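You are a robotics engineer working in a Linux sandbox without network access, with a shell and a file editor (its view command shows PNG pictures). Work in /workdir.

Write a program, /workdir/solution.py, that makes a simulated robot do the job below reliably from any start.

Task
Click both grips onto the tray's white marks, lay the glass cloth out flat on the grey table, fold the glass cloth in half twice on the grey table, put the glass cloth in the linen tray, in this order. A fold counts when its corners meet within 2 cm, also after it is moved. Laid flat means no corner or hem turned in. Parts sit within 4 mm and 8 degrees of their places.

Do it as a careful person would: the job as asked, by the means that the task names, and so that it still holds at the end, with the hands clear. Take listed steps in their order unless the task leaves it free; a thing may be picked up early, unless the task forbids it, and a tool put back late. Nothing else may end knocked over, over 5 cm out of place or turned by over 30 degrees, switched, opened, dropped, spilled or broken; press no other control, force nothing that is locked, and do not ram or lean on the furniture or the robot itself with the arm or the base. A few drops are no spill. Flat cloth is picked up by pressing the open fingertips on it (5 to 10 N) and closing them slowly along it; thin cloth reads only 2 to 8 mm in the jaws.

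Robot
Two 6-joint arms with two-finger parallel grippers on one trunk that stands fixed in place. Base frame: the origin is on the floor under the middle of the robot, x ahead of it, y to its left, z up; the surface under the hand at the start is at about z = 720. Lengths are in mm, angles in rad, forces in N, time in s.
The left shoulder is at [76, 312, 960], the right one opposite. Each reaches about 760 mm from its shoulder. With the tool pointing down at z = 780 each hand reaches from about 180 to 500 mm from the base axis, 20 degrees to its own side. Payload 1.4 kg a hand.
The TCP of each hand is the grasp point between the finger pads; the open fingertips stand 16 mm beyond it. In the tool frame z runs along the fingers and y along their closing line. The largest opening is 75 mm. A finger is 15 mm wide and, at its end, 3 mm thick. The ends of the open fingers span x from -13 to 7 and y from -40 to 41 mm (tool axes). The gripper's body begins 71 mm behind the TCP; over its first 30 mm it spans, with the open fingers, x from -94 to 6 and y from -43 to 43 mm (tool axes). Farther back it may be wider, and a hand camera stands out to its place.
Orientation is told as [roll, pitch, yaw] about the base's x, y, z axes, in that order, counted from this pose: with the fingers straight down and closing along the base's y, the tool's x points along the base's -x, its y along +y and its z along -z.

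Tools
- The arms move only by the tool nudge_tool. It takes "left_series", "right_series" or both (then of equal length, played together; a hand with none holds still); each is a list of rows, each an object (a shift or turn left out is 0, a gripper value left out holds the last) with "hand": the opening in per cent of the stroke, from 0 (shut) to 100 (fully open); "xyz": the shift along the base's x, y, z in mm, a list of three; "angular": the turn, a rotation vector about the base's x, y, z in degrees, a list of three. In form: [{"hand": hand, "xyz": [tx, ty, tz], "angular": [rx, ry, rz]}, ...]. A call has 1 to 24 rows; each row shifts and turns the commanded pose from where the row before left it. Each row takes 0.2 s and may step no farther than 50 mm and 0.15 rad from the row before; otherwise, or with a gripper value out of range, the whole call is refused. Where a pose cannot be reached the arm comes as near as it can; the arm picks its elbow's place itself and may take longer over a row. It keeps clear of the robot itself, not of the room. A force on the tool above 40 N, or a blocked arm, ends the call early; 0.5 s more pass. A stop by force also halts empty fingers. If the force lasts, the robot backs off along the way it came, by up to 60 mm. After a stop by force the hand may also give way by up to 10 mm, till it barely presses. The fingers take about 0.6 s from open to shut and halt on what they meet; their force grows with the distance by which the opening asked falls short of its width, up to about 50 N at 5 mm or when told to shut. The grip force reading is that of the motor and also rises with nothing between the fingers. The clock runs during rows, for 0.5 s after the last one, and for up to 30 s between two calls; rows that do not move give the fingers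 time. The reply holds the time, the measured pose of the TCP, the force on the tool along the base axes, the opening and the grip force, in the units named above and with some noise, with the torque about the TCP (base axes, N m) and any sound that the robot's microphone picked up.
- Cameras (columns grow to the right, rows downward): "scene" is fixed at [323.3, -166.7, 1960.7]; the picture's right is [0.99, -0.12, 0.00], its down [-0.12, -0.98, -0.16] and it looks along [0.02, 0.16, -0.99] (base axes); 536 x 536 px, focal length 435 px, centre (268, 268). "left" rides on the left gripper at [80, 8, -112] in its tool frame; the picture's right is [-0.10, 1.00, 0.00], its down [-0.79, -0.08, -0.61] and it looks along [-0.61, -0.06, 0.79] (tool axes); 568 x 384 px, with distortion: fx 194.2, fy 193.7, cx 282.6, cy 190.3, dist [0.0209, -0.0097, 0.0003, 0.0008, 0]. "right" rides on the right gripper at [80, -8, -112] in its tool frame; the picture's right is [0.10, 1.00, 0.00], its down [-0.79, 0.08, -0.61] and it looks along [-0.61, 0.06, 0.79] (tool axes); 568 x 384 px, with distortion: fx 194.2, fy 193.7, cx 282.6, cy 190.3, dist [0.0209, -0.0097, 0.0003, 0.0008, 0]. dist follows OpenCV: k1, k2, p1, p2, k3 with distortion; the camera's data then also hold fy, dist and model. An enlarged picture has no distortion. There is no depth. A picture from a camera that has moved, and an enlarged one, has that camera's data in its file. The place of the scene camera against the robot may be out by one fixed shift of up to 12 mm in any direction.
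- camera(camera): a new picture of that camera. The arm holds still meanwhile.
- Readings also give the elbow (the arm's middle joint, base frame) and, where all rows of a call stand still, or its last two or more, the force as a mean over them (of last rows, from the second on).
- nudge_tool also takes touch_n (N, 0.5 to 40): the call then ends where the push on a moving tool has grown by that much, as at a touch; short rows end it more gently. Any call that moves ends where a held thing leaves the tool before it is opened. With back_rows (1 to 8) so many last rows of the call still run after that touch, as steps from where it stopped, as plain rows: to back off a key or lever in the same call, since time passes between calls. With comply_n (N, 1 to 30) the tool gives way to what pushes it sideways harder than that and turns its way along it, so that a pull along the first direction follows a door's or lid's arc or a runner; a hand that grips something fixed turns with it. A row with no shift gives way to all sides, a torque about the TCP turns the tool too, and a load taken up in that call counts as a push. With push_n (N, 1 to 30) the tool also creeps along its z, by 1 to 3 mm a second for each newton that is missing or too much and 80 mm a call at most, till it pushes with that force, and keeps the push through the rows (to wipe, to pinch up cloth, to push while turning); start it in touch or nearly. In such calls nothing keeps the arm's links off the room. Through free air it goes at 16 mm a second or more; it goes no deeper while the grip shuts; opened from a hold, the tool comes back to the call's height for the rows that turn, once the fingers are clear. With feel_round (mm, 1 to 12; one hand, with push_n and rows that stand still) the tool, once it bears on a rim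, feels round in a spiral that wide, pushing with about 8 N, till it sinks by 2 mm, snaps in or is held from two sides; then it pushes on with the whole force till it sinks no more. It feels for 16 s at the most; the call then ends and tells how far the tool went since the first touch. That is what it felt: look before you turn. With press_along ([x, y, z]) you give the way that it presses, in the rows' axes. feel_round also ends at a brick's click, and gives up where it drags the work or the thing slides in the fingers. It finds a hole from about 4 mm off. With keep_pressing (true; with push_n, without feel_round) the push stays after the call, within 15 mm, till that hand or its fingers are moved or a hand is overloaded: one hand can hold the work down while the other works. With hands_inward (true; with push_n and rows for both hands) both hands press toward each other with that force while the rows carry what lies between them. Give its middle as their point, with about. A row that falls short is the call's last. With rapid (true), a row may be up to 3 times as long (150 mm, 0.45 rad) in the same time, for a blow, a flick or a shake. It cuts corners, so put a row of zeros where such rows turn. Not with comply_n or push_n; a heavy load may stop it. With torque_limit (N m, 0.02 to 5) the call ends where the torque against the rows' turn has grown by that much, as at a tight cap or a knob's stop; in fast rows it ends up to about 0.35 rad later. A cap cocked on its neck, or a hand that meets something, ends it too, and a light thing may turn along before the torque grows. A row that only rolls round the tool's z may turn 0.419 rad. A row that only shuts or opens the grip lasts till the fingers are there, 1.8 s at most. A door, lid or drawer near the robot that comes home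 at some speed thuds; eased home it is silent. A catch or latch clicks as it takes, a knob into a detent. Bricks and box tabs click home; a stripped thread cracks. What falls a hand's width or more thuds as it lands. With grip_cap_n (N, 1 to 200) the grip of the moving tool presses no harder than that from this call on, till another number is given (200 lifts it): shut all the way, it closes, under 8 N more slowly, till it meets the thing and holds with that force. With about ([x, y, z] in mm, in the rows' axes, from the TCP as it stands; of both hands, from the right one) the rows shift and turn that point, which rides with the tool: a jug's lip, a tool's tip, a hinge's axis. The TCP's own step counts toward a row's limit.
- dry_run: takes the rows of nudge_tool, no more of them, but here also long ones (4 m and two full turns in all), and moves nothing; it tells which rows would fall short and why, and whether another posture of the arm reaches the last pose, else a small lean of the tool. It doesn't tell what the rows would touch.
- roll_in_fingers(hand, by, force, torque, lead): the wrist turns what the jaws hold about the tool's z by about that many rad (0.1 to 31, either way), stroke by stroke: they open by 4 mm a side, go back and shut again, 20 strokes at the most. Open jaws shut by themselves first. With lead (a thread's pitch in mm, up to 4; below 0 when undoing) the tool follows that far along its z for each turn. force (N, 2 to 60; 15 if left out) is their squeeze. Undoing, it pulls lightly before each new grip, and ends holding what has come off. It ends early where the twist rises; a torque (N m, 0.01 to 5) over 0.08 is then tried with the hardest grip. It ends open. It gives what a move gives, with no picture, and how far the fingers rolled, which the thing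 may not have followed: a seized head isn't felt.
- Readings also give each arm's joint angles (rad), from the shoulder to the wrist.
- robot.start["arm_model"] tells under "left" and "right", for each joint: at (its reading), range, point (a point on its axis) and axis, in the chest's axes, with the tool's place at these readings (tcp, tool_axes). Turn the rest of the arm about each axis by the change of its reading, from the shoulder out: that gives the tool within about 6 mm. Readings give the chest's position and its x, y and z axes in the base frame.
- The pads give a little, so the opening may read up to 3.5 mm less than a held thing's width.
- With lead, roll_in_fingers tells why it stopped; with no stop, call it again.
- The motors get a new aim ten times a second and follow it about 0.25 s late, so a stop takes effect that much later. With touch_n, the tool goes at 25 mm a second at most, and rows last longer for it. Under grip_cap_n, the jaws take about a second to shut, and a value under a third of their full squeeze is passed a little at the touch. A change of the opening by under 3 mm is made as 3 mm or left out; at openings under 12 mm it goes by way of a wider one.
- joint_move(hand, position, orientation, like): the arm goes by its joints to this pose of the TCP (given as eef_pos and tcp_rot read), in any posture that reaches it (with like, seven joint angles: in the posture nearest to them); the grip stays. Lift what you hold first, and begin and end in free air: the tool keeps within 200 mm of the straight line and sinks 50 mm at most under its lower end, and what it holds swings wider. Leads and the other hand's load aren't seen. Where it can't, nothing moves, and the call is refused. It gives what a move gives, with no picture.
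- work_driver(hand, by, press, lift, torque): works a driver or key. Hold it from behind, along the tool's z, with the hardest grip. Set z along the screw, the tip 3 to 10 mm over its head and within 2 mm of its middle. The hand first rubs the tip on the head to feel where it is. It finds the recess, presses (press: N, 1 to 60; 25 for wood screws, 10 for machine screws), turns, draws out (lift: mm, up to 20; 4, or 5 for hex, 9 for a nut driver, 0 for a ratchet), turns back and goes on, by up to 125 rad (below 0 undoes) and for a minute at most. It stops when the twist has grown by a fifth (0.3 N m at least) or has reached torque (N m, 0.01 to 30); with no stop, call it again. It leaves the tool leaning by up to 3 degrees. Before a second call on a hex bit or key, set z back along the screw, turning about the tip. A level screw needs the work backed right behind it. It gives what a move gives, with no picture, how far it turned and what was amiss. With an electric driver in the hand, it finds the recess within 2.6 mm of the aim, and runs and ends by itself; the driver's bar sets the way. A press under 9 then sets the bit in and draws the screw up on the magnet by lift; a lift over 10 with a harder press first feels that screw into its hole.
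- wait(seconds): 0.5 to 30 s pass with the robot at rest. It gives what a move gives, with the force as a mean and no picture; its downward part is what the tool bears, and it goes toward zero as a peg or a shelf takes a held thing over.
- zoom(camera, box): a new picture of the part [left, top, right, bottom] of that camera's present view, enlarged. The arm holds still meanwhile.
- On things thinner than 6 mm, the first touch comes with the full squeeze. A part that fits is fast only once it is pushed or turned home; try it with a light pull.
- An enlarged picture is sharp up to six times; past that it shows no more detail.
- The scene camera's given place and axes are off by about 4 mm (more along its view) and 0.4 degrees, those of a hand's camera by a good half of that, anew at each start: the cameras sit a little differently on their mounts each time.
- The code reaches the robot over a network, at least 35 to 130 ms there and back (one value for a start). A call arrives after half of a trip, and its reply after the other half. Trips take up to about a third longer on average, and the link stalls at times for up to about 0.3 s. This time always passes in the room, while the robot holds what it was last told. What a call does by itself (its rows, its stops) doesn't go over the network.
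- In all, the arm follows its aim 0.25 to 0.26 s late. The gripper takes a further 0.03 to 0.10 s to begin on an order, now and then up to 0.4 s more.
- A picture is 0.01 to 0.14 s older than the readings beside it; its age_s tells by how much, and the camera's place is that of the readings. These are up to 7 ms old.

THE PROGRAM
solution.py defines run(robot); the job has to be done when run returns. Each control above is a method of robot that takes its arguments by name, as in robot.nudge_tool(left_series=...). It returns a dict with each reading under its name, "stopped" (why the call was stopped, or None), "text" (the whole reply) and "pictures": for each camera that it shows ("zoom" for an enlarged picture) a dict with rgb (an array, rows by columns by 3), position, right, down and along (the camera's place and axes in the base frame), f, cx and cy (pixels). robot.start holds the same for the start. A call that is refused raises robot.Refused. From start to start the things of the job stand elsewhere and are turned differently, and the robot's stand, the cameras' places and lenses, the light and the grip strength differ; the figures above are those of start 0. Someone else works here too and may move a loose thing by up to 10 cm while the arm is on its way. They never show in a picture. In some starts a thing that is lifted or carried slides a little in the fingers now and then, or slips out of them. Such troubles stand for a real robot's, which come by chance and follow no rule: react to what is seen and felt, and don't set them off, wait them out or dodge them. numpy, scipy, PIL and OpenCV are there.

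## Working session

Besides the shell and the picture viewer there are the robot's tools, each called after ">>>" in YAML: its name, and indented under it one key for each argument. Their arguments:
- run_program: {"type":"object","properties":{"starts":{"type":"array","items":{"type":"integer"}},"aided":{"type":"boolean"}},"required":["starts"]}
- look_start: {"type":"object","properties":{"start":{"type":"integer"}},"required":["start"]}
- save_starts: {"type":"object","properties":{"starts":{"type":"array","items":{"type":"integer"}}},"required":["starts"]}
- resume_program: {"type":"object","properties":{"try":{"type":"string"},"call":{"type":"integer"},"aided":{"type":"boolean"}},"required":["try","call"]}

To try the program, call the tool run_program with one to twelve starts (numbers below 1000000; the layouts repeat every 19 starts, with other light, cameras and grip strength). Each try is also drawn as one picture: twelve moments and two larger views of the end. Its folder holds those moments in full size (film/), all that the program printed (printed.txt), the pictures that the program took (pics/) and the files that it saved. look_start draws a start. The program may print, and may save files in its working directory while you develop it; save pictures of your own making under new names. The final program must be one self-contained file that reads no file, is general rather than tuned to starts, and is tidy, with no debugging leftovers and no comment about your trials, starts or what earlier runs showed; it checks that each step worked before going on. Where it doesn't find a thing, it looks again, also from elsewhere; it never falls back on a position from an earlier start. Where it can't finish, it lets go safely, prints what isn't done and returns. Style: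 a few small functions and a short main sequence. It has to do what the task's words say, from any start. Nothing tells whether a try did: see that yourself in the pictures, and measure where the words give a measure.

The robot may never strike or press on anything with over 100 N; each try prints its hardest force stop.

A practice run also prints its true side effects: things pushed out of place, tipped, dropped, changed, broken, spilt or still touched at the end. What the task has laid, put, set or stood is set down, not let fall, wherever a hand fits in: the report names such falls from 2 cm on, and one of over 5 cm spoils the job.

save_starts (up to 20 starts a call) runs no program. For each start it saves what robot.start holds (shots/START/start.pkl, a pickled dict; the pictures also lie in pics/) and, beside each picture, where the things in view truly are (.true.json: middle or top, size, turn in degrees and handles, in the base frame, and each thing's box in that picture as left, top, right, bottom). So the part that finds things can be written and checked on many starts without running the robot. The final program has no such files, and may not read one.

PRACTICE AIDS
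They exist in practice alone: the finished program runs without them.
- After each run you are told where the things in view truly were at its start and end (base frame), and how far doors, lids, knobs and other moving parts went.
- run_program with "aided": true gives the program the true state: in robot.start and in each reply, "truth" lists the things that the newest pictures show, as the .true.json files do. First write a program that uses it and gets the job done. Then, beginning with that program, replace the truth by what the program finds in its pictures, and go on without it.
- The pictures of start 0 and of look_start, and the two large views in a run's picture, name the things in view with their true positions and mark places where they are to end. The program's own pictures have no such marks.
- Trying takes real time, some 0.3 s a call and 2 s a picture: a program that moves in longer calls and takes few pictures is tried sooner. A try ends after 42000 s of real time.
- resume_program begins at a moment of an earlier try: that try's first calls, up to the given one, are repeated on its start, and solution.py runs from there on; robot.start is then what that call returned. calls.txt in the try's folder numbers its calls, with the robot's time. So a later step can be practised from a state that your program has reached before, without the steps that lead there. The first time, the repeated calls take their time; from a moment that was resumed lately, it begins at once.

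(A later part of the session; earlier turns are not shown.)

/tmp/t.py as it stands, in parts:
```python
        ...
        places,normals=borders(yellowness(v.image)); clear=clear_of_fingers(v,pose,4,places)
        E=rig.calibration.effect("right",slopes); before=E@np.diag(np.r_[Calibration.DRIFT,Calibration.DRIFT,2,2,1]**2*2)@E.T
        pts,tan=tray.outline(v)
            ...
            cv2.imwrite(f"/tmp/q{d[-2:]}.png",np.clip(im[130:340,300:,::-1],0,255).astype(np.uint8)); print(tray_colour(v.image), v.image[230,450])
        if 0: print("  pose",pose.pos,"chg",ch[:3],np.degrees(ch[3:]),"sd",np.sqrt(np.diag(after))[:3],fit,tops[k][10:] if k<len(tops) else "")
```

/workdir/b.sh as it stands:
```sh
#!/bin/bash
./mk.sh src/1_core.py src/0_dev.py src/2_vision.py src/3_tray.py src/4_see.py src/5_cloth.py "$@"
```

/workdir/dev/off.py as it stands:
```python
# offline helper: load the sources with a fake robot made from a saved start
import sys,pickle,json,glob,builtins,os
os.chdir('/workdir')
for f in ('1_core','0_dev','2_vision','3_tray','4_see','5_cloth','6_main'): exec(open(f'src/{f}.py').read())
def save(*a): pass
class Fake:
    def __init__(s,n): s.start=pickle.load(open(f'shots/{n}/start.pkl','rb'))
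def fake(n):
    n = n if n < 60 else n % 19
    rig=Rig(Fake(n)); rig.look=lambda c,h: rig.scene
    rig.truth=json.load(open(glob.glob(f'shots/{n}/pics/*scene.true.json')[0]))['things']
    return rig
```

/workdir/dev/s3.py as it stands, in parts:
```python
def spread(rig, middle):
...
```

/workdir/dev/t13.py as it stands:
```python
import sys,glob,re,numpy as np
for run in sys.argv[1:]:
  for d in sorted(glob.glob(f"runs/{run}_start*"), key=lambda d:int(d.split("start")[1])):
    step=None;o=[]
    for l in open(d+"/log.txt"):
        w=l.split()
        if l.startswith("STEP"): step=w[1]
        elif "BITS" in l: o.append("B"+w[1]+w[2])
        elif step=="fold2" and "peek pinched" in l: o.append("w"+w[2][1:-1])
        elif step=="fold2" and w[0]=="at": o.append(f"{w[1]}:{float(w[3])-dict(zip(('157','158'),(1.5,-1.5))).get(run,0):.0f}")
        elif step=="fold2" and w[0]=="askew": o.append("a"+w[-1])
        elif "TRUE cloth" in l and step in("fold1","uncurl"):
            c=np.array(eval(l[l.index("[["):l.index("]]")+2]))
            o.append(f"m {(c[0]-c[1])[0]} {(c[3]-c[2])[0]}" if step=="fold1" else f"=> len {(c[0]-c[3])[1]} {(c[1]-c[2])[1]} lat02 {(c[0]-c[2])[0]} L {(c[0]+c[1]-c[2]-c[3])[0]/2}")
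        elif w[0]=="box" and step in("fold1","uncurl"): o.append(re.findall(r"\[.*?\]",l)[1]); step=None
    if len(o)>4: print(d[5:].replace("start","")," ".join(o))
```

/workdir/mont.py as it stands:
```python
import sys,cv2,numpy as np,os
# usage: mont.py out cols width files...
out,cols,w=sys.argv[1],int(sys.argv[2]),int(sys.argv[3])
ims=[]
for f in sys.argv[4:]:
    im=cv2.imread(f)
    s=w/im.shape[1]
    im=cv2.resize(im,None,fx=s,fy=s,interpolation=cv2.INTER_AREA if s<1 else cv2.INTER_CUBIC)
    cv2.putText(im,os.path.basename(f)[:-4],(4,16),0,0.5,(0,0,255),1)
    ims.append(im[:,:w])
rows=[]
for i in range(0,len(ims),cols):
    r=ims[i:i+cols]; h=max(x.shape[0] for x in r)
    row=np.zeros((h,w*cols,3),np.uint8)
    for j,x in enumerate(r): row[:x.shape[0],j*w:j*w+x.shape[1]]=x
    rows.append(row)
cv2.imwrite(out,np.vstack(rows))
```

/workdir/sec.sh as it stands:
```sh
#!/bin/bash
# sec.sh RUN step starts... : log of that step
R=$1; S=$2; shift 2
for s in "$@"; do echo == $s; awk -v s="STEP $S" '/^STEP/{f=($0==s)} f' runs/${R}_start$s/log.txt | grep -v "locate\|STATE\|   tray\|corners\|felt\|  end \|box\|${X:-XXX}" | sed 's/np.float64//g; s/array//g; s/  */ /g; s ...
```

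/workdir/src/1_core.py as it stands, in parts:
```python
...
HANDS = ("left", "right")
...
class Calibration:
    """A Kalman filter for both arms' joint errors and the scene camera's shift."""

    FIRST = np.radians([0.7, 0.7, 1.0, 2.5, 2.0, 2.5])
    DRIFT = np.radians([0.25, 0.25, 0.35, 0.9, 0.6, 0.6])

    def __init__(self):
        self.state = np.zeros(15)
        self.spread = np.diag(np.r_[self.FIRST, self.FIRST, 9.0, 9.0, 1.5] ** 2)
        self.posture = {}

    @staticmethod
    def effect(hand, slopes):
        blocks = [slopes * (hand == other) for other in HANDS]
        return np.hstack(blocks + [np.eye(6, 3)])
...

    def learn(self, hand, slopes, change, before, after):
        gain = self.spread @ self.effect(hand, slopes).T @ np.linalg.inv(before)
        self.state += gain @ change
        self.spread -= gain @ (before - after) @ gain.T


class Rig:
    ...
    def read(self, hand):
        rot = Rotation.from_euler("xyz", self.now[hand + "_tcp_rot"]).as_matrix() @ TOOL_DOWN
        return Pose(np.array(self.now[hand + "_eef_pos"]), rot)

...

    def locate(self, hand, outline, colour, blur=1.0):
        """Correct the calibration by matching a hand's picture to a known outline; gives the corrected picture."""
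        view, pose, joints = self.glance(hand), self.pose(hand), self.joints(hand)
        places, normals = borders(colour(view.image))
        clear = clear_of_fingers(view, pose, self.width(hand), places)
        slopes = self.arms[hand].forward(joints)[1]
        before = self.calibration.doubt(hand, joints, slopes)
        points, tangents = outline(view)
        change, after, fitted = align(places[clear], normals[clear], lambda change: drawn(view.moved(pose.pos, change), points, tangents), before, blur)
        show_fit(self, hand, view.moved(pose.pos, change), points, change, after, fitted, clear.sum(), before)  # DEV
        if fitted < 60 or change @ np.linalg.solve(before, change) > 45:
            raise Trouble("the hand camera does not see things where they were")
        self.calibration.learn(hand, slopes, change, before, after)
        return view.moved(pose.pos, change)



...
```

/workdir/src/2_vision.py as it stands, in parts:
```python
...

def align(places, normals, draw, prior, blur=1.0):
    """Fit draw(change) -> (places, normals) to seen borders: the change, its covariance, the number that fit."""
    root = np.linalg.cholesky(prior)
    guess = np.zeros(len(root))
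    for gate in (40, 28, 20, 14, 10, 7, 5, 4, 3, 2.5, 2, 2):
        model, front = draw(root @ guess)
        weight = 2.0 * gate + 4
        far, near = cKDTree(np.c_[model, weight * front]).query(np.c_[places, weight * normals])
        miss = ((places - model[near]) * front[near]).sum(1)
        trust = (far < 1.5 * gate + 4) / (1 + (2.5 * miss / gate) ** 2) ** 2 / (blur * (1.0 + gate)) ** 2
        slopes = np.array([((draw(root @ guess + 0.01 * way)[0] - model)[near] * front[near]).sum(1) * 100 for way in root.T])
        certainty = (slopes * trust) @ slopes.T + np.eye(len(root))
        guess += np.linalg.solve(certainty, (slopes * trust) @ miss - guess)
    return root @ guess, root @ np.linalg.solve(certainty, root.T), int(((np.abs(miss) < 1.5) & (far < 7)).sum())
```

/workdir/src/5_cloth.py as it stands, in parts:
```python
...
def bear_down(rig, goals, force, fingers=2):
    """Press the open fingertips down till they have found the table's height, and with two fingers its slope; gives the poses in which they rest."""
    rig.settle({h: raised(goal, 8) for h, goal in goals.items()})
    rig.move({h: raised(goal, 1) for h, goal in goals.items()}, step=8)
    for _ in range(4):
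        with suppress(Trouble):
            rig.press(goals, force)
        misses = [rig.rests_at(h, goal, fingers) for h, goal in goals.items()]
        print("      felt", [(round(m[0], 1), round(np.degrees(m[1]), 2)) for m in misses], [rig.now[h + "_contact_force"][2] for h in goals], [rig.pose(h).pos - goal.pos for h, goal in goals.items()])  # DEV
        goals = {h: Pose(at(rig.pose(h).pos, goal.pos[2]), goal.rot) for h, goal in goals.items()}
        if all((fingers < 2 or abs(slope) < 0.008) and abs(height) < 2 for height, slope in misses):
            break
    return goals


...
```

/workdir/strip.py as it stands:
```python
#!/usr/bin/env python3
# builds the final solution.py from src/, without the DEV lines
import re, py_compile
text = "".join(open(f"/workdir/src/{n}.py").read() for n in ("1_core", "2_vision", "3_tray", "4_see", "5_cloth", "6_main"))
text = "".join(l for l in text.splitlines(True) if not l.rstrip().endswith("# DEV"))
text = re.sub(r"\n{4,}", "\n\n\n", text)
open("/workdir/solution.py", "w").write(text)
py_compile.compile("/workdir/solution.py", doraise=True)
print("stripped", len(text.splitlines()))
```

View /workdir/m.png

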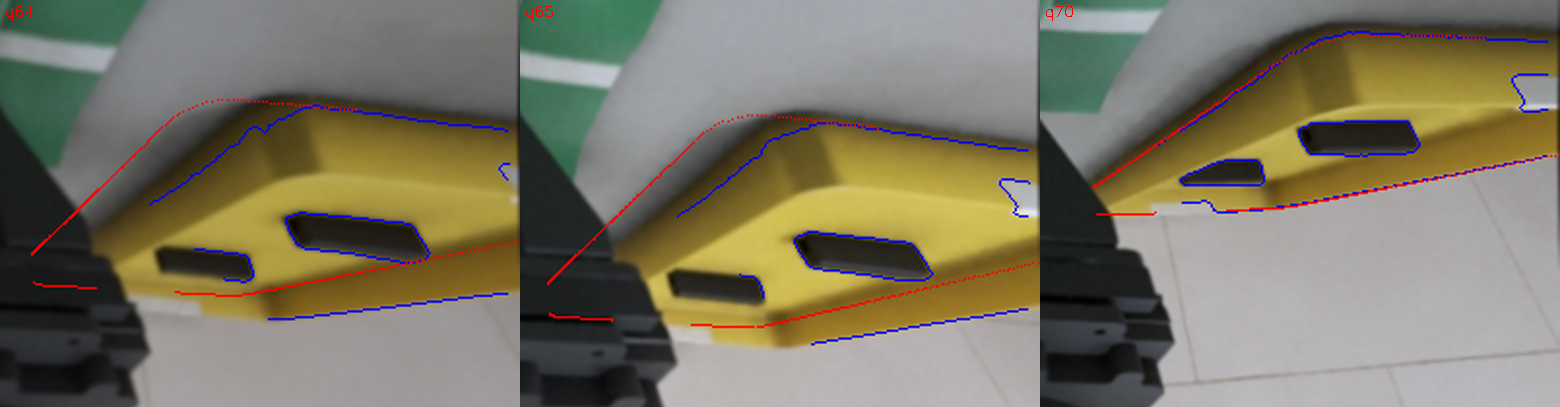

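```bash
cd /workdir && sed -e 's/2,2,1\]\*\*2\*2)/2,2,1]**2*2*np.r_[1,1,1,9,4,4,1,1,1,9,4,4,1,1,1])/' -e 's/print("  pose",pose.pos,/if k==0: print("  joints",np.degrees(joints),"dj",np.degrees(np.linalg.solve(slopes,ch)),"state",np.degrees(st[6:12]),"\\n  ",pose.pos,/' dev/t15.py > /tmp/t.py; python3 /tmp/t.py 164 | cut -c1-150; grep "locate.*right" runs/164_start64/log.txt | cut -c1-170
```

```text
runs/164_start61
  joints [ 43.7  60.8  64.4  42.1 100.8  47.1] dj [-0.2 -0.2  0.7 -0.9  1.1 -0.3] state [ 0.8 -0.9  0.9  0.8 -0.2 -3.1] 
   [424.   52.6 754.9] chg [ 4.3 -3.7 -0.9] [-0.6 -1.1 -0.2] sd [2.6 2.6 2.5] 261  [-16.7 -17.5 -18.5 -19.2 -19.7 -20. ] hand -6.2
runs/164_start63
  joints [ 48.7  75.3  37.3  50.7 107.8  45.4] dj [-0.4 -0.2  0.6  0.3  1.5  0.5] state [ 1.4 -0.2 -0.2  0.3  0.8  1.8] 
   [422.7 119.2 751.2] chg [ 4.1 -8.3 -0.9] [-1.3 -0.6 -1.3] sd [3.2 2.9 2.3] 257  [ 1.5  4.3  6.8  8.   9.5 10.5] hand -9.0
runs/164_start64
  joints [ 48.5  78.8  27.6  59.9 104.7  48.6] dj [-0.7  1.2 -2.9  5.6  2.5  1.3] state [ 1.2  0.4 -0.5  0.4  0.6  0.1] 
   [436.9 118.3 755.9] chg [  0.3 -20.    0.1] [-4.1  0.8 -2.5] sd [3.1 3.2 3.3] 201  [-14.  -10.5  -8.7  -8.   -7.   -5.5] hand 0.8
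runs/164_start65
  joints [43.2 63.2 58.8 44.  98.6 43.4] dj [-0.4  0.3 -0.5  3.4  2.6  0.8] state [ 0.9  0.9 -1.1  2.8  1.5 -1. ] 
   [430.7  73.2 755. ] chg [ -1.3 -16.3  -1.9] [-3.8  0.6 -1.8] sd [2.8 3.3 3.1] 185  [-15.  -14.5 -14.  -13.  -12.   -9.5] hand -6.5
runs/164_start70
  joints [ 51.9  76.2  35.   43.2 110.7  44.7] dj [-0.8 -0.1  0.1  3.2  2.1  1. ] state [ 0.1  1.5 -3.1  1.1 -1.5  5.4] 
   [439.5 145.  760.7] chg [  2.4 -19.1  -2.9] [-3.2  0.7 -2.5] sd [2.8 2.7 2.2] 310  [-16.8 -13.5 -10.   -7.5  -4.8  -3.5] hand 1.0
runs/164_start71
  joints [43.2 60.8 63.5 43.6 99.1 42.6] dj [-0.8 -0.1  0.5  1.9  2.   0.7] state [ 1.4  0.8 -1.2  1.2  1.3  0.8] 
   [428.3  46.5 754.4] chg [  0.7 -16.   -1.9] [-2.8  0.4 -1.8] sd [2.7 2.8 2.6] 234  [-15.5 -15.2 -14.5 -13.7 -12.8 -11.2] hand -3.7
runs/164_start73
  joints [ 47.1  75.9  34.2  52.1 100.1  49.1] dj [-0.8 -0.3  1.   2.4  2.3  1.3] state [ 1.8  0.9 -1.4 -1.1  1.   0.4] 
   [426.7 142.9 757. ] chg [  2. -19.  -4.] [-3.3  0.6 -2.8] sd [2.9 3.1 2.6] 252  [-17.5 -16.5 -15.5 -13.8 -12.2 -10.5] hand -7.0
runs/164_start76
  joints [43.1 63.2 58.9 47.6 98.6 45.1] dj [-0.4  0.2 -0.5  3.2  1.9  0.9] state [ 2.3 -0.8  2.  -2.1  2.1  0.7] 
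   [431.6  69.5 755.4] chg [ -2.1 -13.9  -0.7] [-3.2  0.8 -1.6] sd [2.8 3.3 3.2] 189  [-15.  -14.5 -14.5 -13.8 -13.  -12.5] hand -10.0
runs/164_start78
  joints [ 50.3  77.6  30.9  57.5 106.5  50. ] dj [-0.5  0.1 -0.2  3.3  1.8  1.1] state [ 0.6  0.2 -0.7  1.3 -1.1 -0.1] 
   [432.3 110.4 755. ] chg [ -0.7 -16.3  -1.5] [-3.2  0.7 -2. ] sd [3.1 3.  2.9] 220  [-14.  -11.5  -9.   -6.   -4.5  -4.2] hand -4.8
runs/164_start79
  joints [ 48.2  73.6  38.4  54.5 103.7  44.4] dj [-0.2 -0.6  1.9 -0.3  1.9 -0.2] state [-0.7  0.3 -1.2  3.3 -2.5  1.9] 
   [428.1 103.1 756.2] chg [  1.3 -10.   -3.6] [-2.1 -0.6 -0.4] sd [2.9 2.9 2.7] 221  [-12.  -11.5 -11.   -9.2  -6.   -1.3] hand -1.8
runs/164_start80
  joints [ 43.1  60.7  64.2  43.3 100.6  46.3] dj [-0.2 -0.2  0.9 -0.3  1.3 -0.3] state [ 0.4 -1.1  1.7 -0.4 -0.2 -3.6] 
   [421.3  54.6 755.9] chg [ 1.3 -6.9 -2.1] [-1.3 -0.5 -0.2] sd [2.7 2.6 2.6] 258  [-10.5 -11.5 -12.8 -13.8 -14.7 -15.8] hand -10.5
runs/164_start81
  joints [ 44.1  64.6  56.1  45.5 102.7  43.7] dj [-0.6  0.3 -1.   3.3  2.2  1.5] state [ 0.4  0.6 -1.5  3.  -2.3  0.1] 
   [426.7  63.  756.6] chg [  1.6 -14.4   0.6] [-2.9  0.4 -2.6] sd [2.8 3.2 3.2] 197  [-17.  -15.  -13.8 -12.  -10.5  -9. ] hand -8.2
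   locate#3 right chg [  3.8  -6.4 -12.4] [-3.1 -0.5  0.4] err [ 4.1 -4.1 -0.1] [0. 0. 0.] sd [1.5 0.9 2.2] [0.3 0.4 0.3] fit 395 / 678 chi 4.6
   locate#4 right chg [-0.2 -0.7 -1. ] [-0.2  0.1 -0.3] err [  7.6 -11.6 -12.6] [-3.3 -0.5  0.4] sd [2.5 0.6 2.4] [0.4 0.3 0.3] fit 378 / 624 chi 0.4
   locate#30 right chg [ 1.9  8.2 -1.3] [ 0.8 -0.2  0.4] err [-1.3 -6.1 -1. ] [-1.3  1.7  0.7] sd [0.6 0.7 0.5] [0.3 0.2 0.1] fit 995 / 1004 chi 5.0
   locate#32 right chg [0.8 1.8 0.7] [-0.   0.1  0.1] err [ 0.1  2.1 -2.5] [-0.4  1.4  1.1] sd [0.3 0.3 0.3] [0.3 0.1 0.1] fit 890 / 907 chi 2.0
   locate#44 right chg [-1.1 -0.7 -3.6] [-0.7  0.3 -0.4] err [2.6 3.5 0. ] [-0.5  1.2  1.1] sd [0.5 0.6 0.9] [0.3 0.2 0.1] fit 885 / 1181 chi 4.3
   locate#45 right chg [1.5 1.  0.1] [-0.  -0.2  0.2] err [ 0.7  2.8 -3.8] [-1.2  1.6  0.7] sd [0.3 0.3 0.6] [0.2 0.3 0.1] fit 1010 / 1239 chi 1.1
```

```bash
cd /workdir && grep -n "blur" src/*.py | grep -v Gaussian | cut -c1-140; python3 - <<'E'
s=open('src/1_core.py').read()
s=s.replace("def locate(self, hand, outline, colour, blur=1.0):","def locate(self, hand, outline, colour):").replace(", before, blur)",", before)")
s=s.replace('''    def learn(self, hand''','''    def loosen(self, hand):
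        """Allow for the play in a wrist that has been swung far round."""
        wrist = np.arange(3, 6) + 6 * HANDS.index(hand)
        self.spread[wrist, wrist] += self.PLAY ** 2

    def learn(self, hand''').replace('''0.9, 0.6, 0.6])
''','''0.9, 0.6, 0.6])
    PLAY = np.radians([3.5, 2.0, 1.0])
''')
open('src/1_core.py','w').write(s)
s=open('src/2_vision.py').read()
s=s.replace("prior, blur=1.0):","prior):").replace("(blur * (1.0 + gate)) ** 2","(1.0 + gate) ** 2")
open('src/2_vision.py','w').write(s)
s=open('src/5_cloth.py').read()
s=s.replace('''    with suppress(Trouble):
        rig.locate("right", tray''','''    rig.calibration.loosen("right")
    with suppress(Trouble):
        rig.locate("right", tray''')
open('src/5_cloth.py','w').write(s)
E
./b.sh src/6_main.py
```

```text
src/1_core.py:314:    def locate(self, hand, outline, colour, blur=1.0):
src/1_core.py:322:        change, after, fitted = align(places[clear], normals[clear], lambda change: drawn(view.moved(pose.pos, change), po
src/2_vision.py:126:def align(places, normals, draw, prior, blur=1.0):
src/2_vision.py:135:        trust = (far < 1.5 * gate + 4) / (1 + (2.5 * miss / gate) ** 2) ** 2 / (blur * (1.0 + gate)) ** 2
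built
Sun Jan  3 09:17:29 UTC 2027
```

>>> run_program:
  starts: [82,83,84,85,86,87,88,89,90,91,92,93]
  aided: true

```text
start 82: the program ran to its end; ended at 523 s after 545 calls; force stops 0; side effects: none; picture: runs/165_start82/film.png
truly, at the start (base frame, mm): linen tray middle [392.0, 369.0, 740.0], turned -91.0 degrees; tray grip middle [343.0, 390.0, 736.0], turned -91.0 degrees; tray grip middle [442.0, 348.0, 736.0], turned -91.0 degrees; glass cloth middle [439.0, -168.0, 738.0], its own corners [[384.0, -54.0, 721.0], [526.0, -78.0, 721.0], [432.0, -200.0, 743.0], [275.0, -260.0, 722.0]], 30% lying open; grey table top [547.0, 39.0, 720.0], turned -90.0 degrees; linen tray top [392.0, 369.0, 725.0], turned -1.0 degrees
truly, at the end (base frame, mm): linen tray middle [400.0, 376.0, 740.0], turned -89.0 degrees; tray grip middle [237.0, 372.0, 759.0], turned -88.0 degrees; tray grip middle [563.0, 380.0, 759.0], turned -88.0 degrees; glass cloth middle [411.0, 396.0, 732.0], its own corners [[537.0, 470.0, 728.0], [536.0, 461.0, 726.0], [517.0, 472.0, 731.0], [519.0, 473.0, 729.0]], 24% lying open; grey table top [547.0, 39.0, 720.0], turned -90.0 degrees; linen tray top [400.0, 376.0, 725.0], turned 1.0 degrees

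start 83: the program ran to its end; ended at 471 s after 495 calls; force stops 0; side effects: none; picture: runs/165_start83/film.png
truly, at the start (base frame, mm): linen tray middle [392.0, 319.0, 740.0], turned -91.0 degrees; tray grip middle [343.0, 340.0, 736.0], turned -91.0 degrees; tray grip middle [442.0, 298.0, 736.0], turned -91.0 degrees; glass cloth middle [439.0, -218.0, 738.0], its own corners [[384.0, -104.0, 721.0], [526.0, -128.0, 721.0], [432.0, -250.0, 743.0], [275.0, -310.0, 722.0]], 30% lying open; grey table top [547.0, -11.0, 720.0], turned -90.0 degrees; linen tray top [392.0, 319.0, 725.0], turned -1.0 degrees
truly, at the end (base frame, mm): linen tray middle [398.0, 326.0, 740.0], turned -89.0 degrees; tray grip middle [235.0, 323.0, 759.0], turned -89.0 degrees; tray grip middle [561.0, 330.0, 759.0], turned -89.0 degrees; glass cloth middle [421.0, 335.0, 728.0], its own corners [[550.0, 422.0, 730.0], [549.0, 415.0, 726.0], [527.0, 410.0, 734.0], [528.0, 416.0, 732.0]], 28% lying open; grey table top [547.0, -11.0, 720.0], turned -90.0 degrees; linen tray top [398.0, 326.0, 725.0], turned 1.0 degrees

start 84: the program ran to its end; ended at 482 s after 495 calls; force stops 0; side effects: none; picture: runs/165_start84/film.png
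truly, at the start (base frame, mm): linen tray middle [446.0, 254.0, 740.0], turned -87.0 degrees; tray grip middle [395.0, 271.0, 736.0], turned -87.0 degrees; tray grip middle [497.0, 237.0, 736.0], turned -87.0 degrees; glass cloth middle [489.0, -268.0, 738.0], its own corners [[434.0, -154.0, 721.0], [576.0, -178.0, 721.0], [482.0, -300.0, 743.0], [325.0, -360.0, 722.0]], 30% lying open; grey table top [597.0, -61.0, 720.0], turned -90.0 degrees; linen tray top [446.0, 254.0, 725.0], turned 3.0 degrees
truly, at the end (base frame, mm): linen tray middle [456.0, 260.0, 740.0], turned -85.0 degrees; tray grip middle [293.0, 245.0, 759.0], turned -84.0 degrees; tray grip middle [618.0, 276.0, 759.0], turned -85.0 degrees; glass cloth middle [475.0, 277.0, 728.0], its own corners [[590.0, 371.0, 728.0], [584.0, 370.0, 726.0], [580.0, 360.0, 731.0], [580.0, 367.0, 729.0]], 27% lying open; grey table top [597.0, -61.0, 720.0], turned -90.0 degrees; linen tray top [456.0, 260.0, 725.0], turned 5.0 degrees

start 85: the program ran to its end; ended at 533 s after 527 calls; force stops 1, the hardest at 46 N; side effects: none; picture: runs/165_start85/film.png
truly, at the start (base frame, mm): linen tray middle [505.0, 218.0, 740.0], turned -92.0 degrees; tray grip middle [456.0, 240.0, 736.0], turned -92.0 degrees; tray grip middle [555.0, 196.0, 736.0], turned -92.0 degrees; glass cloth middle [539.0, -318.0, 738.0], its own corners [[484.0, -204.0, 721.0], [626.0, -228.0, 721.0], [532.0, -350.0, 743.0], [375.0, -410.0, 722.0]], 30% lying open; grey table top [647.0, -111.0, 720.0], turned -90.0 degrees; linen tray top [505.0, 218.0, 725.0], turned -2.0 degrees
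truly, at the end (base frame, mm): linen tray middle [508.0, 220.0, 740.0], turned -92.0 degrees; tray grip middle [345.0, 225.0, 759.0], turned -91.0 degrees; tray grip middle [671.0, 215.0, 759.0], turned -92.0 degrees; glass cloth middle [531.0, 223.0, 729.0], its own corners [[650.0, 300.0, 727.0], [650.0, 294.0, 726.0], [647.0, 292.0, 731.0], [652.0, 298.0, 728.0]], 26% lying open; grey table top [647.0, -111.0, 720.0], turned -90.0 degrees; linen tray top [508.0, 220.0, 725.0], turned -2.0 degrees

start 86: the program ran to its end; ended at 529 s after 502 calls; force stops 0; side effects: none; picture: runs/165_start86/film.png
truly, at the start (base frame, mm): linen tray middle [401.0, 353.0, 740.0], turned -92.0 degrees; tray grip middle [352.0, 375.0, 736.0], turned -92.0 degrees; tray grip middle [450.0, 331.0, 736.0], turned -92.0 degrees; glass cloth middle [439.0, -168.0, 738.0], its own corners [[384.0, -54.0, 721.0], [526.0, -78.0, 721.0], [432.0, -200.0, 743.0], [275.0, -260.0, 722.0]], 30% lying open; grey table top [547.0, 39.0, 720.0], turned -90.0 degrees; linen tray top [401.0, 353.0, 725.0], turned -2.0 degrees
truly, at the end (base frame, mm): linen tray middle [408.0, 359.0, 740.0], turned -90.0 degrees; tray grip middle [245.0, 358.0, 759.0], turned -90.0 degrees; tray grip middle [571.0, 360.0, 759.0], turned -89.0 degrees; glass cloth middle [433.0, 362.0, 730.0], its own corners [[540.0, 448.0, 728.0], [539.0, 443.0, 726.0], [546.0, 443.0, 733.0], [548.0, 447.0, 727.0]], 25% lying open; grey table top [547.0, 39.0, 720.0], turned -90.0 degrees; linen tray top [408.0, 359.0, 725.0], turned 0.0 degrees

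start 87: the program ran to its end; ended at 503 s after 520 calls; force stops 0; side effects: none; picture: runs/165_start87/film.png
truly, at the start (base frame, mm): linen tray middle [392.0, 298.0, 740.0], turned -86.0 degrees; tray grip middle [341.0, 314.0, 736.0], turned -86.0 degrees; tray grip middle [443.0, 281.0, 736.0], turned -86.0 degrees; glass cloth middle [439.0, -218.0, 738.0], its own corners [[384.0, -104.0, 721.0], [526.0, -128.0, 721.0], [432.0, -250.0, 743.0], [275.0, -310.0, 722.0]], 30% lying open; grey table top [547.0, -11.0, 720.0], turned -90.0 degrees; linen tray top [392.0, 298.0, 725.0], turned 4.0 degrees
truly, at the end (base frame, mm): linen tray middle [398.0, 304.0, 740.0], turned -84.0 degrees; tray grip middle [235.0, 289.0, 759.0], turned -85.0 degrees; tray grip middle [560.0, 320.0, 759.0], turned -85.0 degrees; glass cloth middle [409.0, 311.0, 730.0], its own corners [[514.0, 395.0, 728.0], [512.0, 393.0, 726.0], [517.0, 391.0, 731.0], [518.0, 396.0, 729.0]], 25% lying open; grey table top [547.0, -11.0, 720.0], turned -90.0 degrees; linen tray top [398.0, 304.0, 725.0], turned 6.0 degrees

start 88: the program ran to its end; ended at 162 s after 175 calls; force stops 0; side effects: none; picture: runs/165_start88/film.png
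truly, at the start (base frame, mm): linen tray middle [499.0, 259.0, 740.0], turned -95.0 degrees; tray grip middle [451.0, 283.0, 736.0], turned -95.0 degrees; tray grip middle [547.0, 234.0, 736.0], turned -95.0 degrees; glass cloth middle [539.0, -268.0, 738.0], its own corners [[484.0, -154.0, 721.0], [626.0, -178.0, 721.0], [532.0, -300.0, 743.0], [375.0, -360.0, 722.0]], 30% lying open; grey table top [647.0, -61.0, 720.0], turned -90.0 degrees; linen tray top [499.0, 259.0, 725.0], turned -5.0 degrees
truly, at the end (base frame, mm): linen tray middle [618.0, 295.0, 740.0], turned -90.0 degrees; tray grip middle [455.0, 296.0, 759.0], turned -91.0 degrees; tray grip middle [781.0, 294.0, 759.0], turned -91.0 degrees; glass cloth middle [539.0, -268.0, 738.0], its own corners [[484.0, -154.0, 721.0], [626.0, -178.0, 721.0], [532.0, -300.0, 743.0], [375.0, -360.0, 722.0]], 30% lying open; grey table top [647.0, -61.0, 720.0], turned -90.0 degrees; linen tray top [618.0, 295.0, 725.0], turned 0.0 degrees
FAILED the cloth is not folded in the tray

start 89: the program ran to its end; ended at 476 s after 532 calls; force stops 0; side effects: none; picture: runs/165_start89/film.png
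truly, at the start (base frame, mm): linen tray middle [394.0, 358.0, 740.0], turned -94.0 degrees; tray grip middle [346.0, 382.0, 736.0], turned -94.0 degrees; tray grip middle [443.0, 335.0, 736.0], turned -94.0 degrees; glass cloth middle [439.0, -168.0, 738.0], its own corners [[384.0, -54.0, 721.0], [526.0, -78.0, 721.0], [432.0, -200.0, 743.0], [275.0, -260.0, 722.0]], 30% lying open; grey table top [547.0, 39.0, 720.0], turned -90.0 degrees; linen tray top [394.0, 358.0, 725.0], turned -4.0 degrees
truly, at the end (base frame, mm): linen tray middle [617.0, 372.0, 740.0], turned -90.0 degrees; tray grip middle [454.0, 372.0, 759.0], turned -89.0 degrees; tray grip middle [780.0, 372.0, 759.0], turned -90.0 degrees; glass cloth middle [426.0, -98.0, 723.0], its own corners [[352.0, 139.0, 721.0], [360.0, 143.0, 721.0], [343.0, -334.0, 721.0], [339.0, -329.0, 723.0]], 50% lying open; grey table top [547.0, 39.0, 720.0], turned -90.0 degrees; linen tray top [617.0, 372.0, 725.0], turned 0.0 degrees
FAILED the cloth is not folded in the tray

start 90: the program ran to its end; ended at 517 s after 518 calls; force stops 0; side effects: none; picture: runs/165_start90/film.png
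truly, at the start (base frame, mm): linen tray middle [449.0, 234.0, 740.0], turned -84.0 degrees; tray grip middle [398.0, 249.0, 736.0], turned -84.0 degrees; tray grip middle [501.0, 220.0, 736.0], turned -84.0 degrees; glass cloth middle [489.0, -268.0, 738.0], its own corners [[434.0, -154.0, 721.0], [576.0, -178.0, 721.0], [482.0, -300.0, 743.0], [325.0, -360.0, 722.0]], 30% lying open; grey table top [597.0, -61.0, 720.0], turned -90.0 degrees; linen tray top [449.0, 234.0, 725.0], turned 6.0 degrees
truly, at the end (base frame, mm): linen tray middle [456.0, 243.0, 740.0], turned -82.0 degrees; tray grip middle [295.0, 219.0, 759.0], turned -82.0 degrees; tray grip middle [617.0, 266.0, 759.0], turned -82.0 degrees; glass cloth middle [469.0, 258.0, 728.0], its own corners [[583.0, 358.0, 728.0], [581.0, 350.0, 726.0], [565.0, 348.0, 731.0], [567.0, 351.0, 729.0]], 27% lying open; grey table top [597.0, -61.0, 720.0], turned -90.0 degrees; linen tray top [456.0, 243.0, 725.0], turned 8.0 degrees

start 91: the program ran to its end; ended at 488 s after 483 calls; force stops 0; side effects: none; picture: runs/165_start91/film.png
truly, at the start (base frame, mm): linen tray middle [442.0, 255.0, 740.0], turned -89.0 degrees; tray grip middle [392.0, 273.0, 736.0], turned -89.0 degrees; tray grip middle [493.0, 236.0, 736.0], turned -89.0 degrees; glass cloth middle [489.0, -268.0, 738.0], its own corners [[434.0, -154.0, 721.0], [576.0, -178.0, 721.0], [482.0, -300.0, 743.0], [325.0, -360.0, 722.0]], 30% lying open; grey table top [597.0, -61.0, 720.0], turned -90.0 degrees; linen tray top [442.0, 255.0, 725.0], turned 1.0 degrees
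truly, at the end (base frame, mm): linen tray middle [447.0, 260.0, 740.0], turned -87.0 degrees; tray grip middle [284.0, 252.0, 759.0], turned -87.0 degrees; tray grip middle [609.0, 268.0, 759.0], turned -88.0 degrees; glass cloth middle [452.0, 274.0, 728.0], its own corners [[574.0, 354.0, 728.0], [572.0, 348.0, 726.0], [569.0, 350.0, 731.0], [574.0, 351.0, 729.0]], 26% lying open; grey table top [597.0, -61.0, 720.0], turned -90.0 degrees; linen tray top [447.0, 260.0, 725.0], turned 3.0 degrees

start 92: the program ran to its end; ended at 179 s after 192 calls; force stops 0; side effects: none; picture: runs/165_start92/film.png
truly, at the start (base frame, mm): linen tray middle [400.0, 364.0, 740.0], turned -94.0 degrees; tray grip middle [352.0, 388.0, 736.0], turned -94.0 degrees; tray grip middle [448.0, 340.0, 736.0], turned -94.0 degrees; glass cloth middle [439.0, -168.0, 738.0], its own corners [[384.0, -54.0, 721.0], [526.0, -78.0, 721.0], [432.0, -200.0, 743.0], [275.0, -260.0, 722.0]], 30% lying open; grey table top [547.0, 39.0, 720.0], turned -90.0 degrees; linen tray top [400.0, 364.0, 725.0], turned -4.0 degrees
truly, at the end (base frame, mm): linen tray middle [617.0, 372.0, 740.0], turned -89.0 degrees; tray grip middle [454.0, 370.0, 759.0], turned -89.0 degrees; tray grip middle [780.0, 374.0, 759.0], turned 90.0 degrees; glass cloth middle [439.0, -168.0, 738.0], its own corners [[384.0, -54.0, 721.0], [526.0, -78.0, 721.0], [432.0, -200.0, 743.0], [275.0, -260.0, 722.0]], 30% lying open; grey table top [547.0, 39.0, 720.0], turned -90.0 degrees; linen tray top [617.0, 372.0, 725.0], turned 1.0 degrees
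FAILED the cloth is not folded in the tray

start 93: the program ran to its end; ended at 617 s after 635 calls; force stops 0; side effects: none; picture: runs/165_start93/film.png
truly, at the start (base frame, mm): linen tray middle [397.0, 372.0, 740.0], turned -91.0 degrees; tray grip middle [348.0, 393.0, 736.0], turned -91.0 degrees; tray grip middle [447.0, 351.0, 736.0], turned -91.0 degrees; glass cloth middle [439.0, -168.0, 738.0], its own corners [[384.0, -54.0, 721.0], [526.0, -78.0, 721.0], [432.0, -200.0, 743.0], [275.0, -260.0, 722.0]], 30% lying open; grey table top [547.0, 39.0, 720.0], turned -90.0 degrees; linen tray top [397.0, 372.0, 725.0], turned -1.0 degrees
truly, at the end (base frame, mm): linen tray middle [404.0, 378.0, 740.0], turned -89.0 degrees; tray grip middle [241.0, 375.0, 759.0], turned -88.0 degrees; tray grip middle [567.0, 382.0, 759.0], turned -89.0 degrees; glass cloth middle [424.0, 386.0, 729.0], its own corners [[541.0, 467.0, 732.0], [528.0, 417.0, 726.0], [546.0, 448.0, 750.0], [546.0, 452.0, 743.0]], 27% lying open; grey table top [547.0, 39.0, 720.0], turned -90.0 degrees; linen tray top [404.0, 378.0, 725.0], turned 1.0 degrees
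```

```bash
cd /workdir; ./st.py 165; python3 dev/t13.py 165; for s in 88 92; do tail -7 runs/165_start$s/log.txt | cut -c1-300; done; W=220 ./sec.sh 165 fold2 89; tail -8 runs/165_start89/log.txt | cut -c1-250; grep -h "Looking" runs/165_start*/log.txt
```

```text
165_start82 t 468.3 grips ; spread 0.41 h60 ; spread w2.3 w2.7 0.98 h6 ; fold1 w2.3 w2.3 [-12,3,1][-6,2,1] 12/6 ; fold2 w4.2 [-5,79,-20][-5,86,-7] 82/86|13/21|90/80 r89.75 ; unroll [-1,3,-2][6,9,-19] 4/22|13/18|21/13 r30.0 ; uncurl [-1,5,-2][9,3,-5] 5/11|13/4|8/13 r14.0 ; slide [-1,3,-4][9,2,-7] 5/12|13/4|8/13 r4.0 ; stow w4.2 [18,-3,-2][19,-11,-5] 18/23|9/3|20/21 ; home [18,-3,-1][19,-11,-5] 18/23|9/3|20/21
165_start83 t 435.2 grips ; spread 0.4 h66 ; spread w2.3 w2.0 0.98 h15 ; fold1 w2.3 w2.3 [-11,5,2][-8,3,3] 12/9 ; fold2 w4.7 [-4,2,-2][-3,3,-15] 5/16|11/15|20/8 r31.0 ; uncurl [-4,1,-2][-3,-3,-6] 5/7|11/9|13/8 r14.0 ; slide [-4,0,-2][-3,-6,-9] 4/11|11/11|16/8 r6.0 ; stow w3.9 [22,4,-1][23,3,-8] 22/25|9/8|27/22 ; home [22,6,-2][22,5,-8] 23/24|8/6|26/22
165_start84 t 460.9 grips ; spread 0.41 h63 ; spread w2.4 w6.4 w2.4 0.98 h7 ; fold1 w2.4 w2.8 [-7,6,2][-9,9,2] 9/13 ; fold2 w4.0 [-5,6,-1][-8,1,-6] 8/10|9/10|16/3 r15.0 ; uncurl [-5,5,-1][-7,-4,-5] 7/9|9/8|14/4 r11.0 ; slide [-5,3,-4][-7,-6,-4] 7/10|9/8|14/5 r9.0 ; stow w4.0 [10,2,-1][6,7,-6] 10/11|6/8|15/6 ; home [10,4,-1][4,10,-5] 11/12|6/7|15/6
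165_start85 t 511.6 grips ; spread 0.42 h62 ; spread w2.8 w2.2 !stopped in row 2 (left hand): the force on th 0.99 h10 ; fold1 w2.2 w2.2 [-7,5,1][-8,5,2] 9/10 ; fold2 w4.7 [-5,46,-35][-9,69,-15] 58/71|8/36|76/55 r80.25 ; unroll [-2,3,-2][-4,3,-6] 4/8|9/11|15/7 r31.0 ; uncurl [-2,3,-2][-3,-1,-6] 4/7|9/9|12/7 r17.0 ; slide [-2,2,-3][-3,-4,-7] 4/9|9/10|14/6 r7.0 ; stow w4.0 [-2,3,-1][2,2,-5] 4/6|7/8|10/5 ; home [-2,2,-1][3,2,-5] 3/6|6/8|9/5
165_start86 t 491.3 grips ; spread 0.41 h63 ; spread w2.6 w2.6 0.98 h6 ; fold1 w2.4 w2.6 [-8,3,0][-9,3,3] 9/10 ; fold2 w4.8 [-2,-3,0][-2,0,-10] 4/10|8/13|14/8 r17.25 ; uncurl [-4,-8,2][-2,-11,-5] 9/12|10/9|13/13 r7.0 ; slide [-3,-7,4][-2,-12,-6] 9/14|10/12|14/13 r6.0 ; stow w3.8 [-9,2,1][-6,-1,-8] 9/10|7/9|10/10 ; home [-8,1,1][-7,0,-7] 8/10|5/7|9/10
165_start87 t 463.6 grips ; spread 0.41 h63 ; spread w2.9 w2.9 0.98 h6 ; fold1 w2.9 w2.2 [-7,2,2][-8,5,2] 8/10 ; fold2 w4.6 [1,-3,-2][-2,-1,-11] 4/11|6/13|13/9 r23.25 ; uncurl [1,-3,-2][0,-4,-5] 4/6|8/8|8/10 r10.0 ; slide [1,-3,0][0,-7,-5] 3/9|8/9|9/10 r4.0 ; stow w3.9 [-5,-1,-2][-4,1,-5] 5/6|4/6|8/8 ; home [-4,-1,-1][-5,2,-5] 4/7|3/5|6/7
165_start88 t 158.1 grips ; spread !the corner is no longer there. 0.3 h64 ; spread !the corner is no longer there. 0.3 h64 ; spread !the corner is no longer there. 0.3 h64
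165_start89 t 471.5 grips ; spread 0.41 h63 ; spread w2.8 w2.0 0.99 h6 ; fold1 w2.4 w2.0 [-5,-2,0][-6,-1,2] 5/6 ; fold2 w2.4 !the fingers do not hold the cloth. [1,489,-2][-2,492,0] 489/492|5/8|490/491 ; fold2 w2.4 !the fingers do not hold the cloth. [4,487,-2][0,489,0] 487/489|5/9|487/489 ; fold2 w2.4 !the fingers do not hold the cloth. [12,485,-1][10,488,0] 485/488|6/7|485/488 ; spread w3.2 w3.6 !the corner is no longer there. 0.5 h18
165_start90 t 495.4 grips ; spread 0.41 h55 ; spread w2.1 w2.1 0.98 h7 ; fold1 w2.1 w2.7 [-12,5,1][-7,8,3] 13/11 ; fold2 w4.0 [-9,43,-32][-6,66,-15] 54/68|12/33|73/51 r76.0 ; unroll [-7,4,-2][-1,4,-14] 8/15|11/12|19/5 r15.0 ; uncurl [-8,2,-2][1,-2,-6] 8/6|13/4|12/6 r11.0 ; slide [-8,2,-3][0,-5,-7] 9/9|13/7|14/5 r3.0 ; stow w4.0 [17,3,-2][16,-3,-5] 17/17|9/3|20/15 ; home [16,7,-1][16,2,-5] 17/17|8/4|21/14
165_start91 t 464.5 grips ; spread 0.41 h63 ; spread w2.5 w2.5 0.99 h6 ; fold1 w2.2 w2.2 [-8,5,1][-7,5,2] 9/9 ; fold2 w4.2 [-4,2,-1][-4,0,-5] 5/6|8/8|12/5 r22.25 ; uncurl [-5,0,-1][-4,-6,-5] 5/9|8/7|12/5 r15.0 ; slide [-5,-2,-1][-3,-7,-1] 5/8|8/5|11/6 r19.0 ; stow w3.6 [-1,4,-1][2,-2,-5] 4/6|8/5|7/5 ; home [0,3,-1][3,-2,-5] 3/6|7/5|7/5
165_start92 t 174.4 grips ; spread !the corner is no longer there. 0.3 h64 ; spread !the corner is no longer there. 0.3 h64 ; spread !the corner is no longer there. 0.3 h64
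165_start93 t 578.8 grips !the grip would not go over the rim. ; spread 0.41 h62 ; spread w2.4 w2.7 0.99 h6 ; fold1 w2.7 w2.0 [-6,1,2][-9,5,2] 6/10 ; fold2 w4.4 [-17,41,-28][-20,50,-23] 52/59|7/16|61/51 r71.0 ; unroll [-17,-9,2][-19,-8,-8] 19/22|7/11|26/15 r26.0 ; uncurl [-16,-10,0][-18,-10,-5] 19/21|6/9|26/14 r17.0 ; slide [-16,-9,5][-18,-12,1] 19/22|7/8|26/15 r4.0 ; stow w4.8 [-6,15,-11][-20,-32,-23] 20/44|54/9|28/44 ; home [-5,15,-11][-18,-31,-24] 19/43|52/8|27/43
165_82 m -12 -6 [498.7 154.8] w4.2 -76:4 -70:4 a-5.9 a-2.0 => len 5 3 lat02 -4 L 4.0 [248.  159.9]
165_83 m -11 -8 [499. 157.] w4.7 -76:16 -53:4 a0.6 => len 1 -3 lat02 -12 L -3.5 [253.5 156.5]
165_84 m -7 -9 [498.2 154.8] w4.0 -76:14 -56:2 a1.2 => len 5 -4 lat02 -13 L -6.0 [251.4 155.3]
165_85 m -7 -8 [499.1 153.7] w4.7 -76:16 -54:2 a-8.3 a-3.0 => len 3 -1 lat02 -10 L -2.5 [252.  162.9]
165_86 m -8 -9 [495.  154.9] w4.8 -76:14 -56:2 a-1.0 => len -8 -11 lat02 -11 L -3.0 [247.8 154.2]
165_87 m -7 -8 [496.5 154.6] w4.6 -76:16 -54:2 a-3.3 => len -3 -4 lat02 -7 L 0.5 [249.8 154.7]
165_89 m -5 -6 [512.4 156.1] w2.4 w2.4 w2.4
165_90 m -12 -7 [498.1 157. ] w4.0 -76:8 -64:4 a-10.5 a1.4 => len 2 -2 lat02 -11 L -3.5 [251.4 161.5]
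165_91 m -8 -7 [505.9 157. ] w4.2 -76:14 -57:0 a-6.6 a-2.1 => len 0 -6 lat02 -11 L -4.5 [255.1 160.4]
165_93 m -6 -9 [495. 155.] w4.4 -76:18 -51:10 -38:2 a0.0 => len -10 -10 lat02 -24 L -17.0 [257.8 156.1]
   corners [(0.97, [482, -159], -18, 'left', True), (0.91, [372, -361], -36, 'right', True), (0.65, [459, -228], -6, 'left', True)]
   near right [(0.93, [-18.6, -69.4], -9, 'left', True), (0.83, [7.6, -7.2], -18, 'left', False)]
Looking again: the corner is no longer there.
   tray [620.8 291.5] -0.66 [([618.0, 295.0, 740.0], 0.0)]
   TRUE cloth [[484, -154, 721], [626, -178, 721], [532, -300, 743], [375, -360, 722]] 0.3 784.0 01,12,23,30,02,13: [144.  155.6 169.4 233.1 155.3 310. ] {}
STATE 158.1 {'state': [-0.00716, 0.0006, -0.00265, 0.01669, -0.02835, 0.00635, -0.00703, -0.00032, 0.01402, -0.00325, -0.01773, -0.05045, 4.02127, -2.57838, 0.53518, -0.86297, 1.89308, -0.50246, -0.0, -1.73302, 0.0]}
   box [ 536.9 -295.6  722. ] [294.2 196. ] -28.1 folds 0 edge 420.67543858921
   note: 174.4 ['the right forearm leant on something, up to 10 N']
   tray [614.  380.6] -0.19 [([617.0, 372.0, 740.0], 1.0)]
   TRUE cloth [[384, -54, 721], [526, -78, 721], [432, -200, 743], [275, -260, 722]] 0.3 784.0 01,12,23,30,02,13: [144.  155.6 169.4 233.1 155.3 310. ] {}
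STATE 174.4 {'state': [0.00756, 0.00184, -0.01161, -0.01811, -0.00608, -0.02912, 0.00119, 0.01868, -0.00317, -0.00472, 0.04153, -0.00447, -10.45975, 12.19776, -0.36159, 0.86092, -0.84051, 0.50593, 2.35517, 0.47339, 1.41068]}
   box [ 427.7 -178.7  722. ] [294.4 193.4] -28.8 folds 0 edge 532.0312741419887
   note: 175.7 ['the right forearm leant on something, up to 8 N']
   note: 178.6 ['the right forearm leant on something, up to 5 N']
== 89
STEP fold2
 peek pressed [[444, -291, 737]] c0 [354 184 721] 0-3 [ -3 491 -2] 1-2 [ -4 492 0] 0-1 [-5 -2 0] 3-2 [-6 -1 2]
 peek gathered [[444, -285, 738]] c0 [354 174 721] 0-3 [ -3 488 -2] 1-2 [ -4 490 0] 0-1 [-5 -2 0] 3-2 [-6 0 2]
 shut [([5.9, 3.2, 8.5])]
 peek pinched [2.4] [[444, -288, 757]] c0 [355 171 721] 0-3 [ -6 491 -2] 1-2 [ -8 493 -1] 0-1 [-5 -2 0] 3-2 [-7 0 1]
Looking again: the fingers do not hold the cloth.
 T [[355, 171, 721], [360, 173, 721], [362, -319, 721], [354, -318, 723]] 0.5 739.0  [ 5.4 492. 8.3 489. 490. 491. ] {}
STEP fold2
 peek pressed [[443, -306, 737]] c0 [355 171 721] 0-3 [ 2 488 -2] 1-2 [ -1 491 0] 0-1 [-5 -2 0] 3-2 [-8 1 2]
 peek gathered [[443, -301, 737]] c0 [357 163 721] 0-3 [ 4 490 -2] 1-2 [ 0 492 0] 0-1 [-4 -2 0] 3-2 [-8 0 2]
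 shut [([3.3, 3.5, 4.6])]
 peek pinched [2.4] [[443, -303, 759]] c0 [356 154 722] 0-3 [ -4 488 1] 1-2 [ -5 491 -1] 0-1 [-5 -2 1] 3-2 [-6 1 -1]
Looking again: the fingers do not hold the cloth.
 T [[356, 154, 721], [361, 156, 721], [361, -333, 721], [352, -333, 723]] 0.5 739.0  [ 5.4 489. 9.2 487. 487. 489.1] {}
STEP fold2
 peek pressed [[444, -321, 737]] c0 [356 154 722] 0-3 [ 5 486 -1] 1-2 [ 1 489 0] 0-1 [-5 -2 1] 3-2 [-9 1 2]
 peek gathered [[444, -315, 738]] c0 [357 148 721] 0-3 [ 6 488 -2] 1-2 [ 2 491 0] 0-1 [-5 -3 0] 3-2 [-9 0 2]
 shut [([2.5, 4.1, 3.9])]
 peek pinched [2.4] [[441, -319, 755]] c0 [358 138 722] 0-3 [ 8 484 -15] 1-2 [ 6 488 -16] 0-1 [-5 -3 1] 3-2 [-7 1 0]
Looking again: the fingers do not hold the cloth.
 T [[358, 138, 722], [363, 141, 721], [353, -347, 721], [346, -347, 723]] 0.51 739.0  [ 5.9 488.1 7.3 485.1 485. 488.3] {}
   peek opened [[366, 125, 738]] c0 [354 134 720] 0-3 [  7 441  -7] 1-2 [ 14 447  -3] 0-1 [-10 -10   0] 3-2 [-3 -4  4]
   near left [(0.82, [-2.6, 10.3], 6, 'left', True)]
   near left [(0.74, [14.8, 1.1], 9, 'left', False)]
Looking again: the corner is no longer there.
   tray [614.8 382.7] 0.07 [([617.0, 372.0, 740.0], 0.0)]
   TRUE cloth [[352, 139, 721], [360, 143, 721], [343, -334, 721], [339, -329, 723]] 0.5 738.0 01,12,23,30,02,13: [  8.9 477.3   6.7 468.2 473.1 472.5] {}
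STATE 471.5 {'state': [-0.0066, -0.00572, 0.01239, -0.02959, 0.04238, -0.02883, 0.02089, 0.01743, -0.01501, 0.01338, -0.02379, 0.12405, -7.49517, 0.55331, 0.7546, -1.0762, 0.9299, -0.63245, 0.43059, 2.1378, 0.25196]}
   box [436.4 -98.7 722. ] [516.6 157.5] -1.0 folds 0 edge 548.3100780951545
Looking again: stopped in row 2 (left hand): the force on the tool passed its limit at 46 N (the readings are from after the stop); the commanded pose is now the measured one.
Looking again: the corner is no longer there.
Looking again: the corner is no longer there.
Looking again: the corner is no longer there.
Looking again: the fingers do not hold the cloth.
Looking again: the fingers do not hold the cloth.
Looking again: the fingers do not hold the cloth.
Looking again: the corner is no longer there.
Looking again: the corner is no longer there.
Looking again: the corner is no longer there.
Looking again: the corner is no longer there.
Looking again: the grip would not go over the rim.
```

```bash
cd /workdir && python3 mont.py m.png 3 520 $(ls runs/165_start88/d*_cloth.png | tail -1) $(ls runs/165_start92/d*_cloth.png | tail -1) $(ls runs/165_start89/d*_cloth.png | tail -1)
```

```text
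(no output)
```

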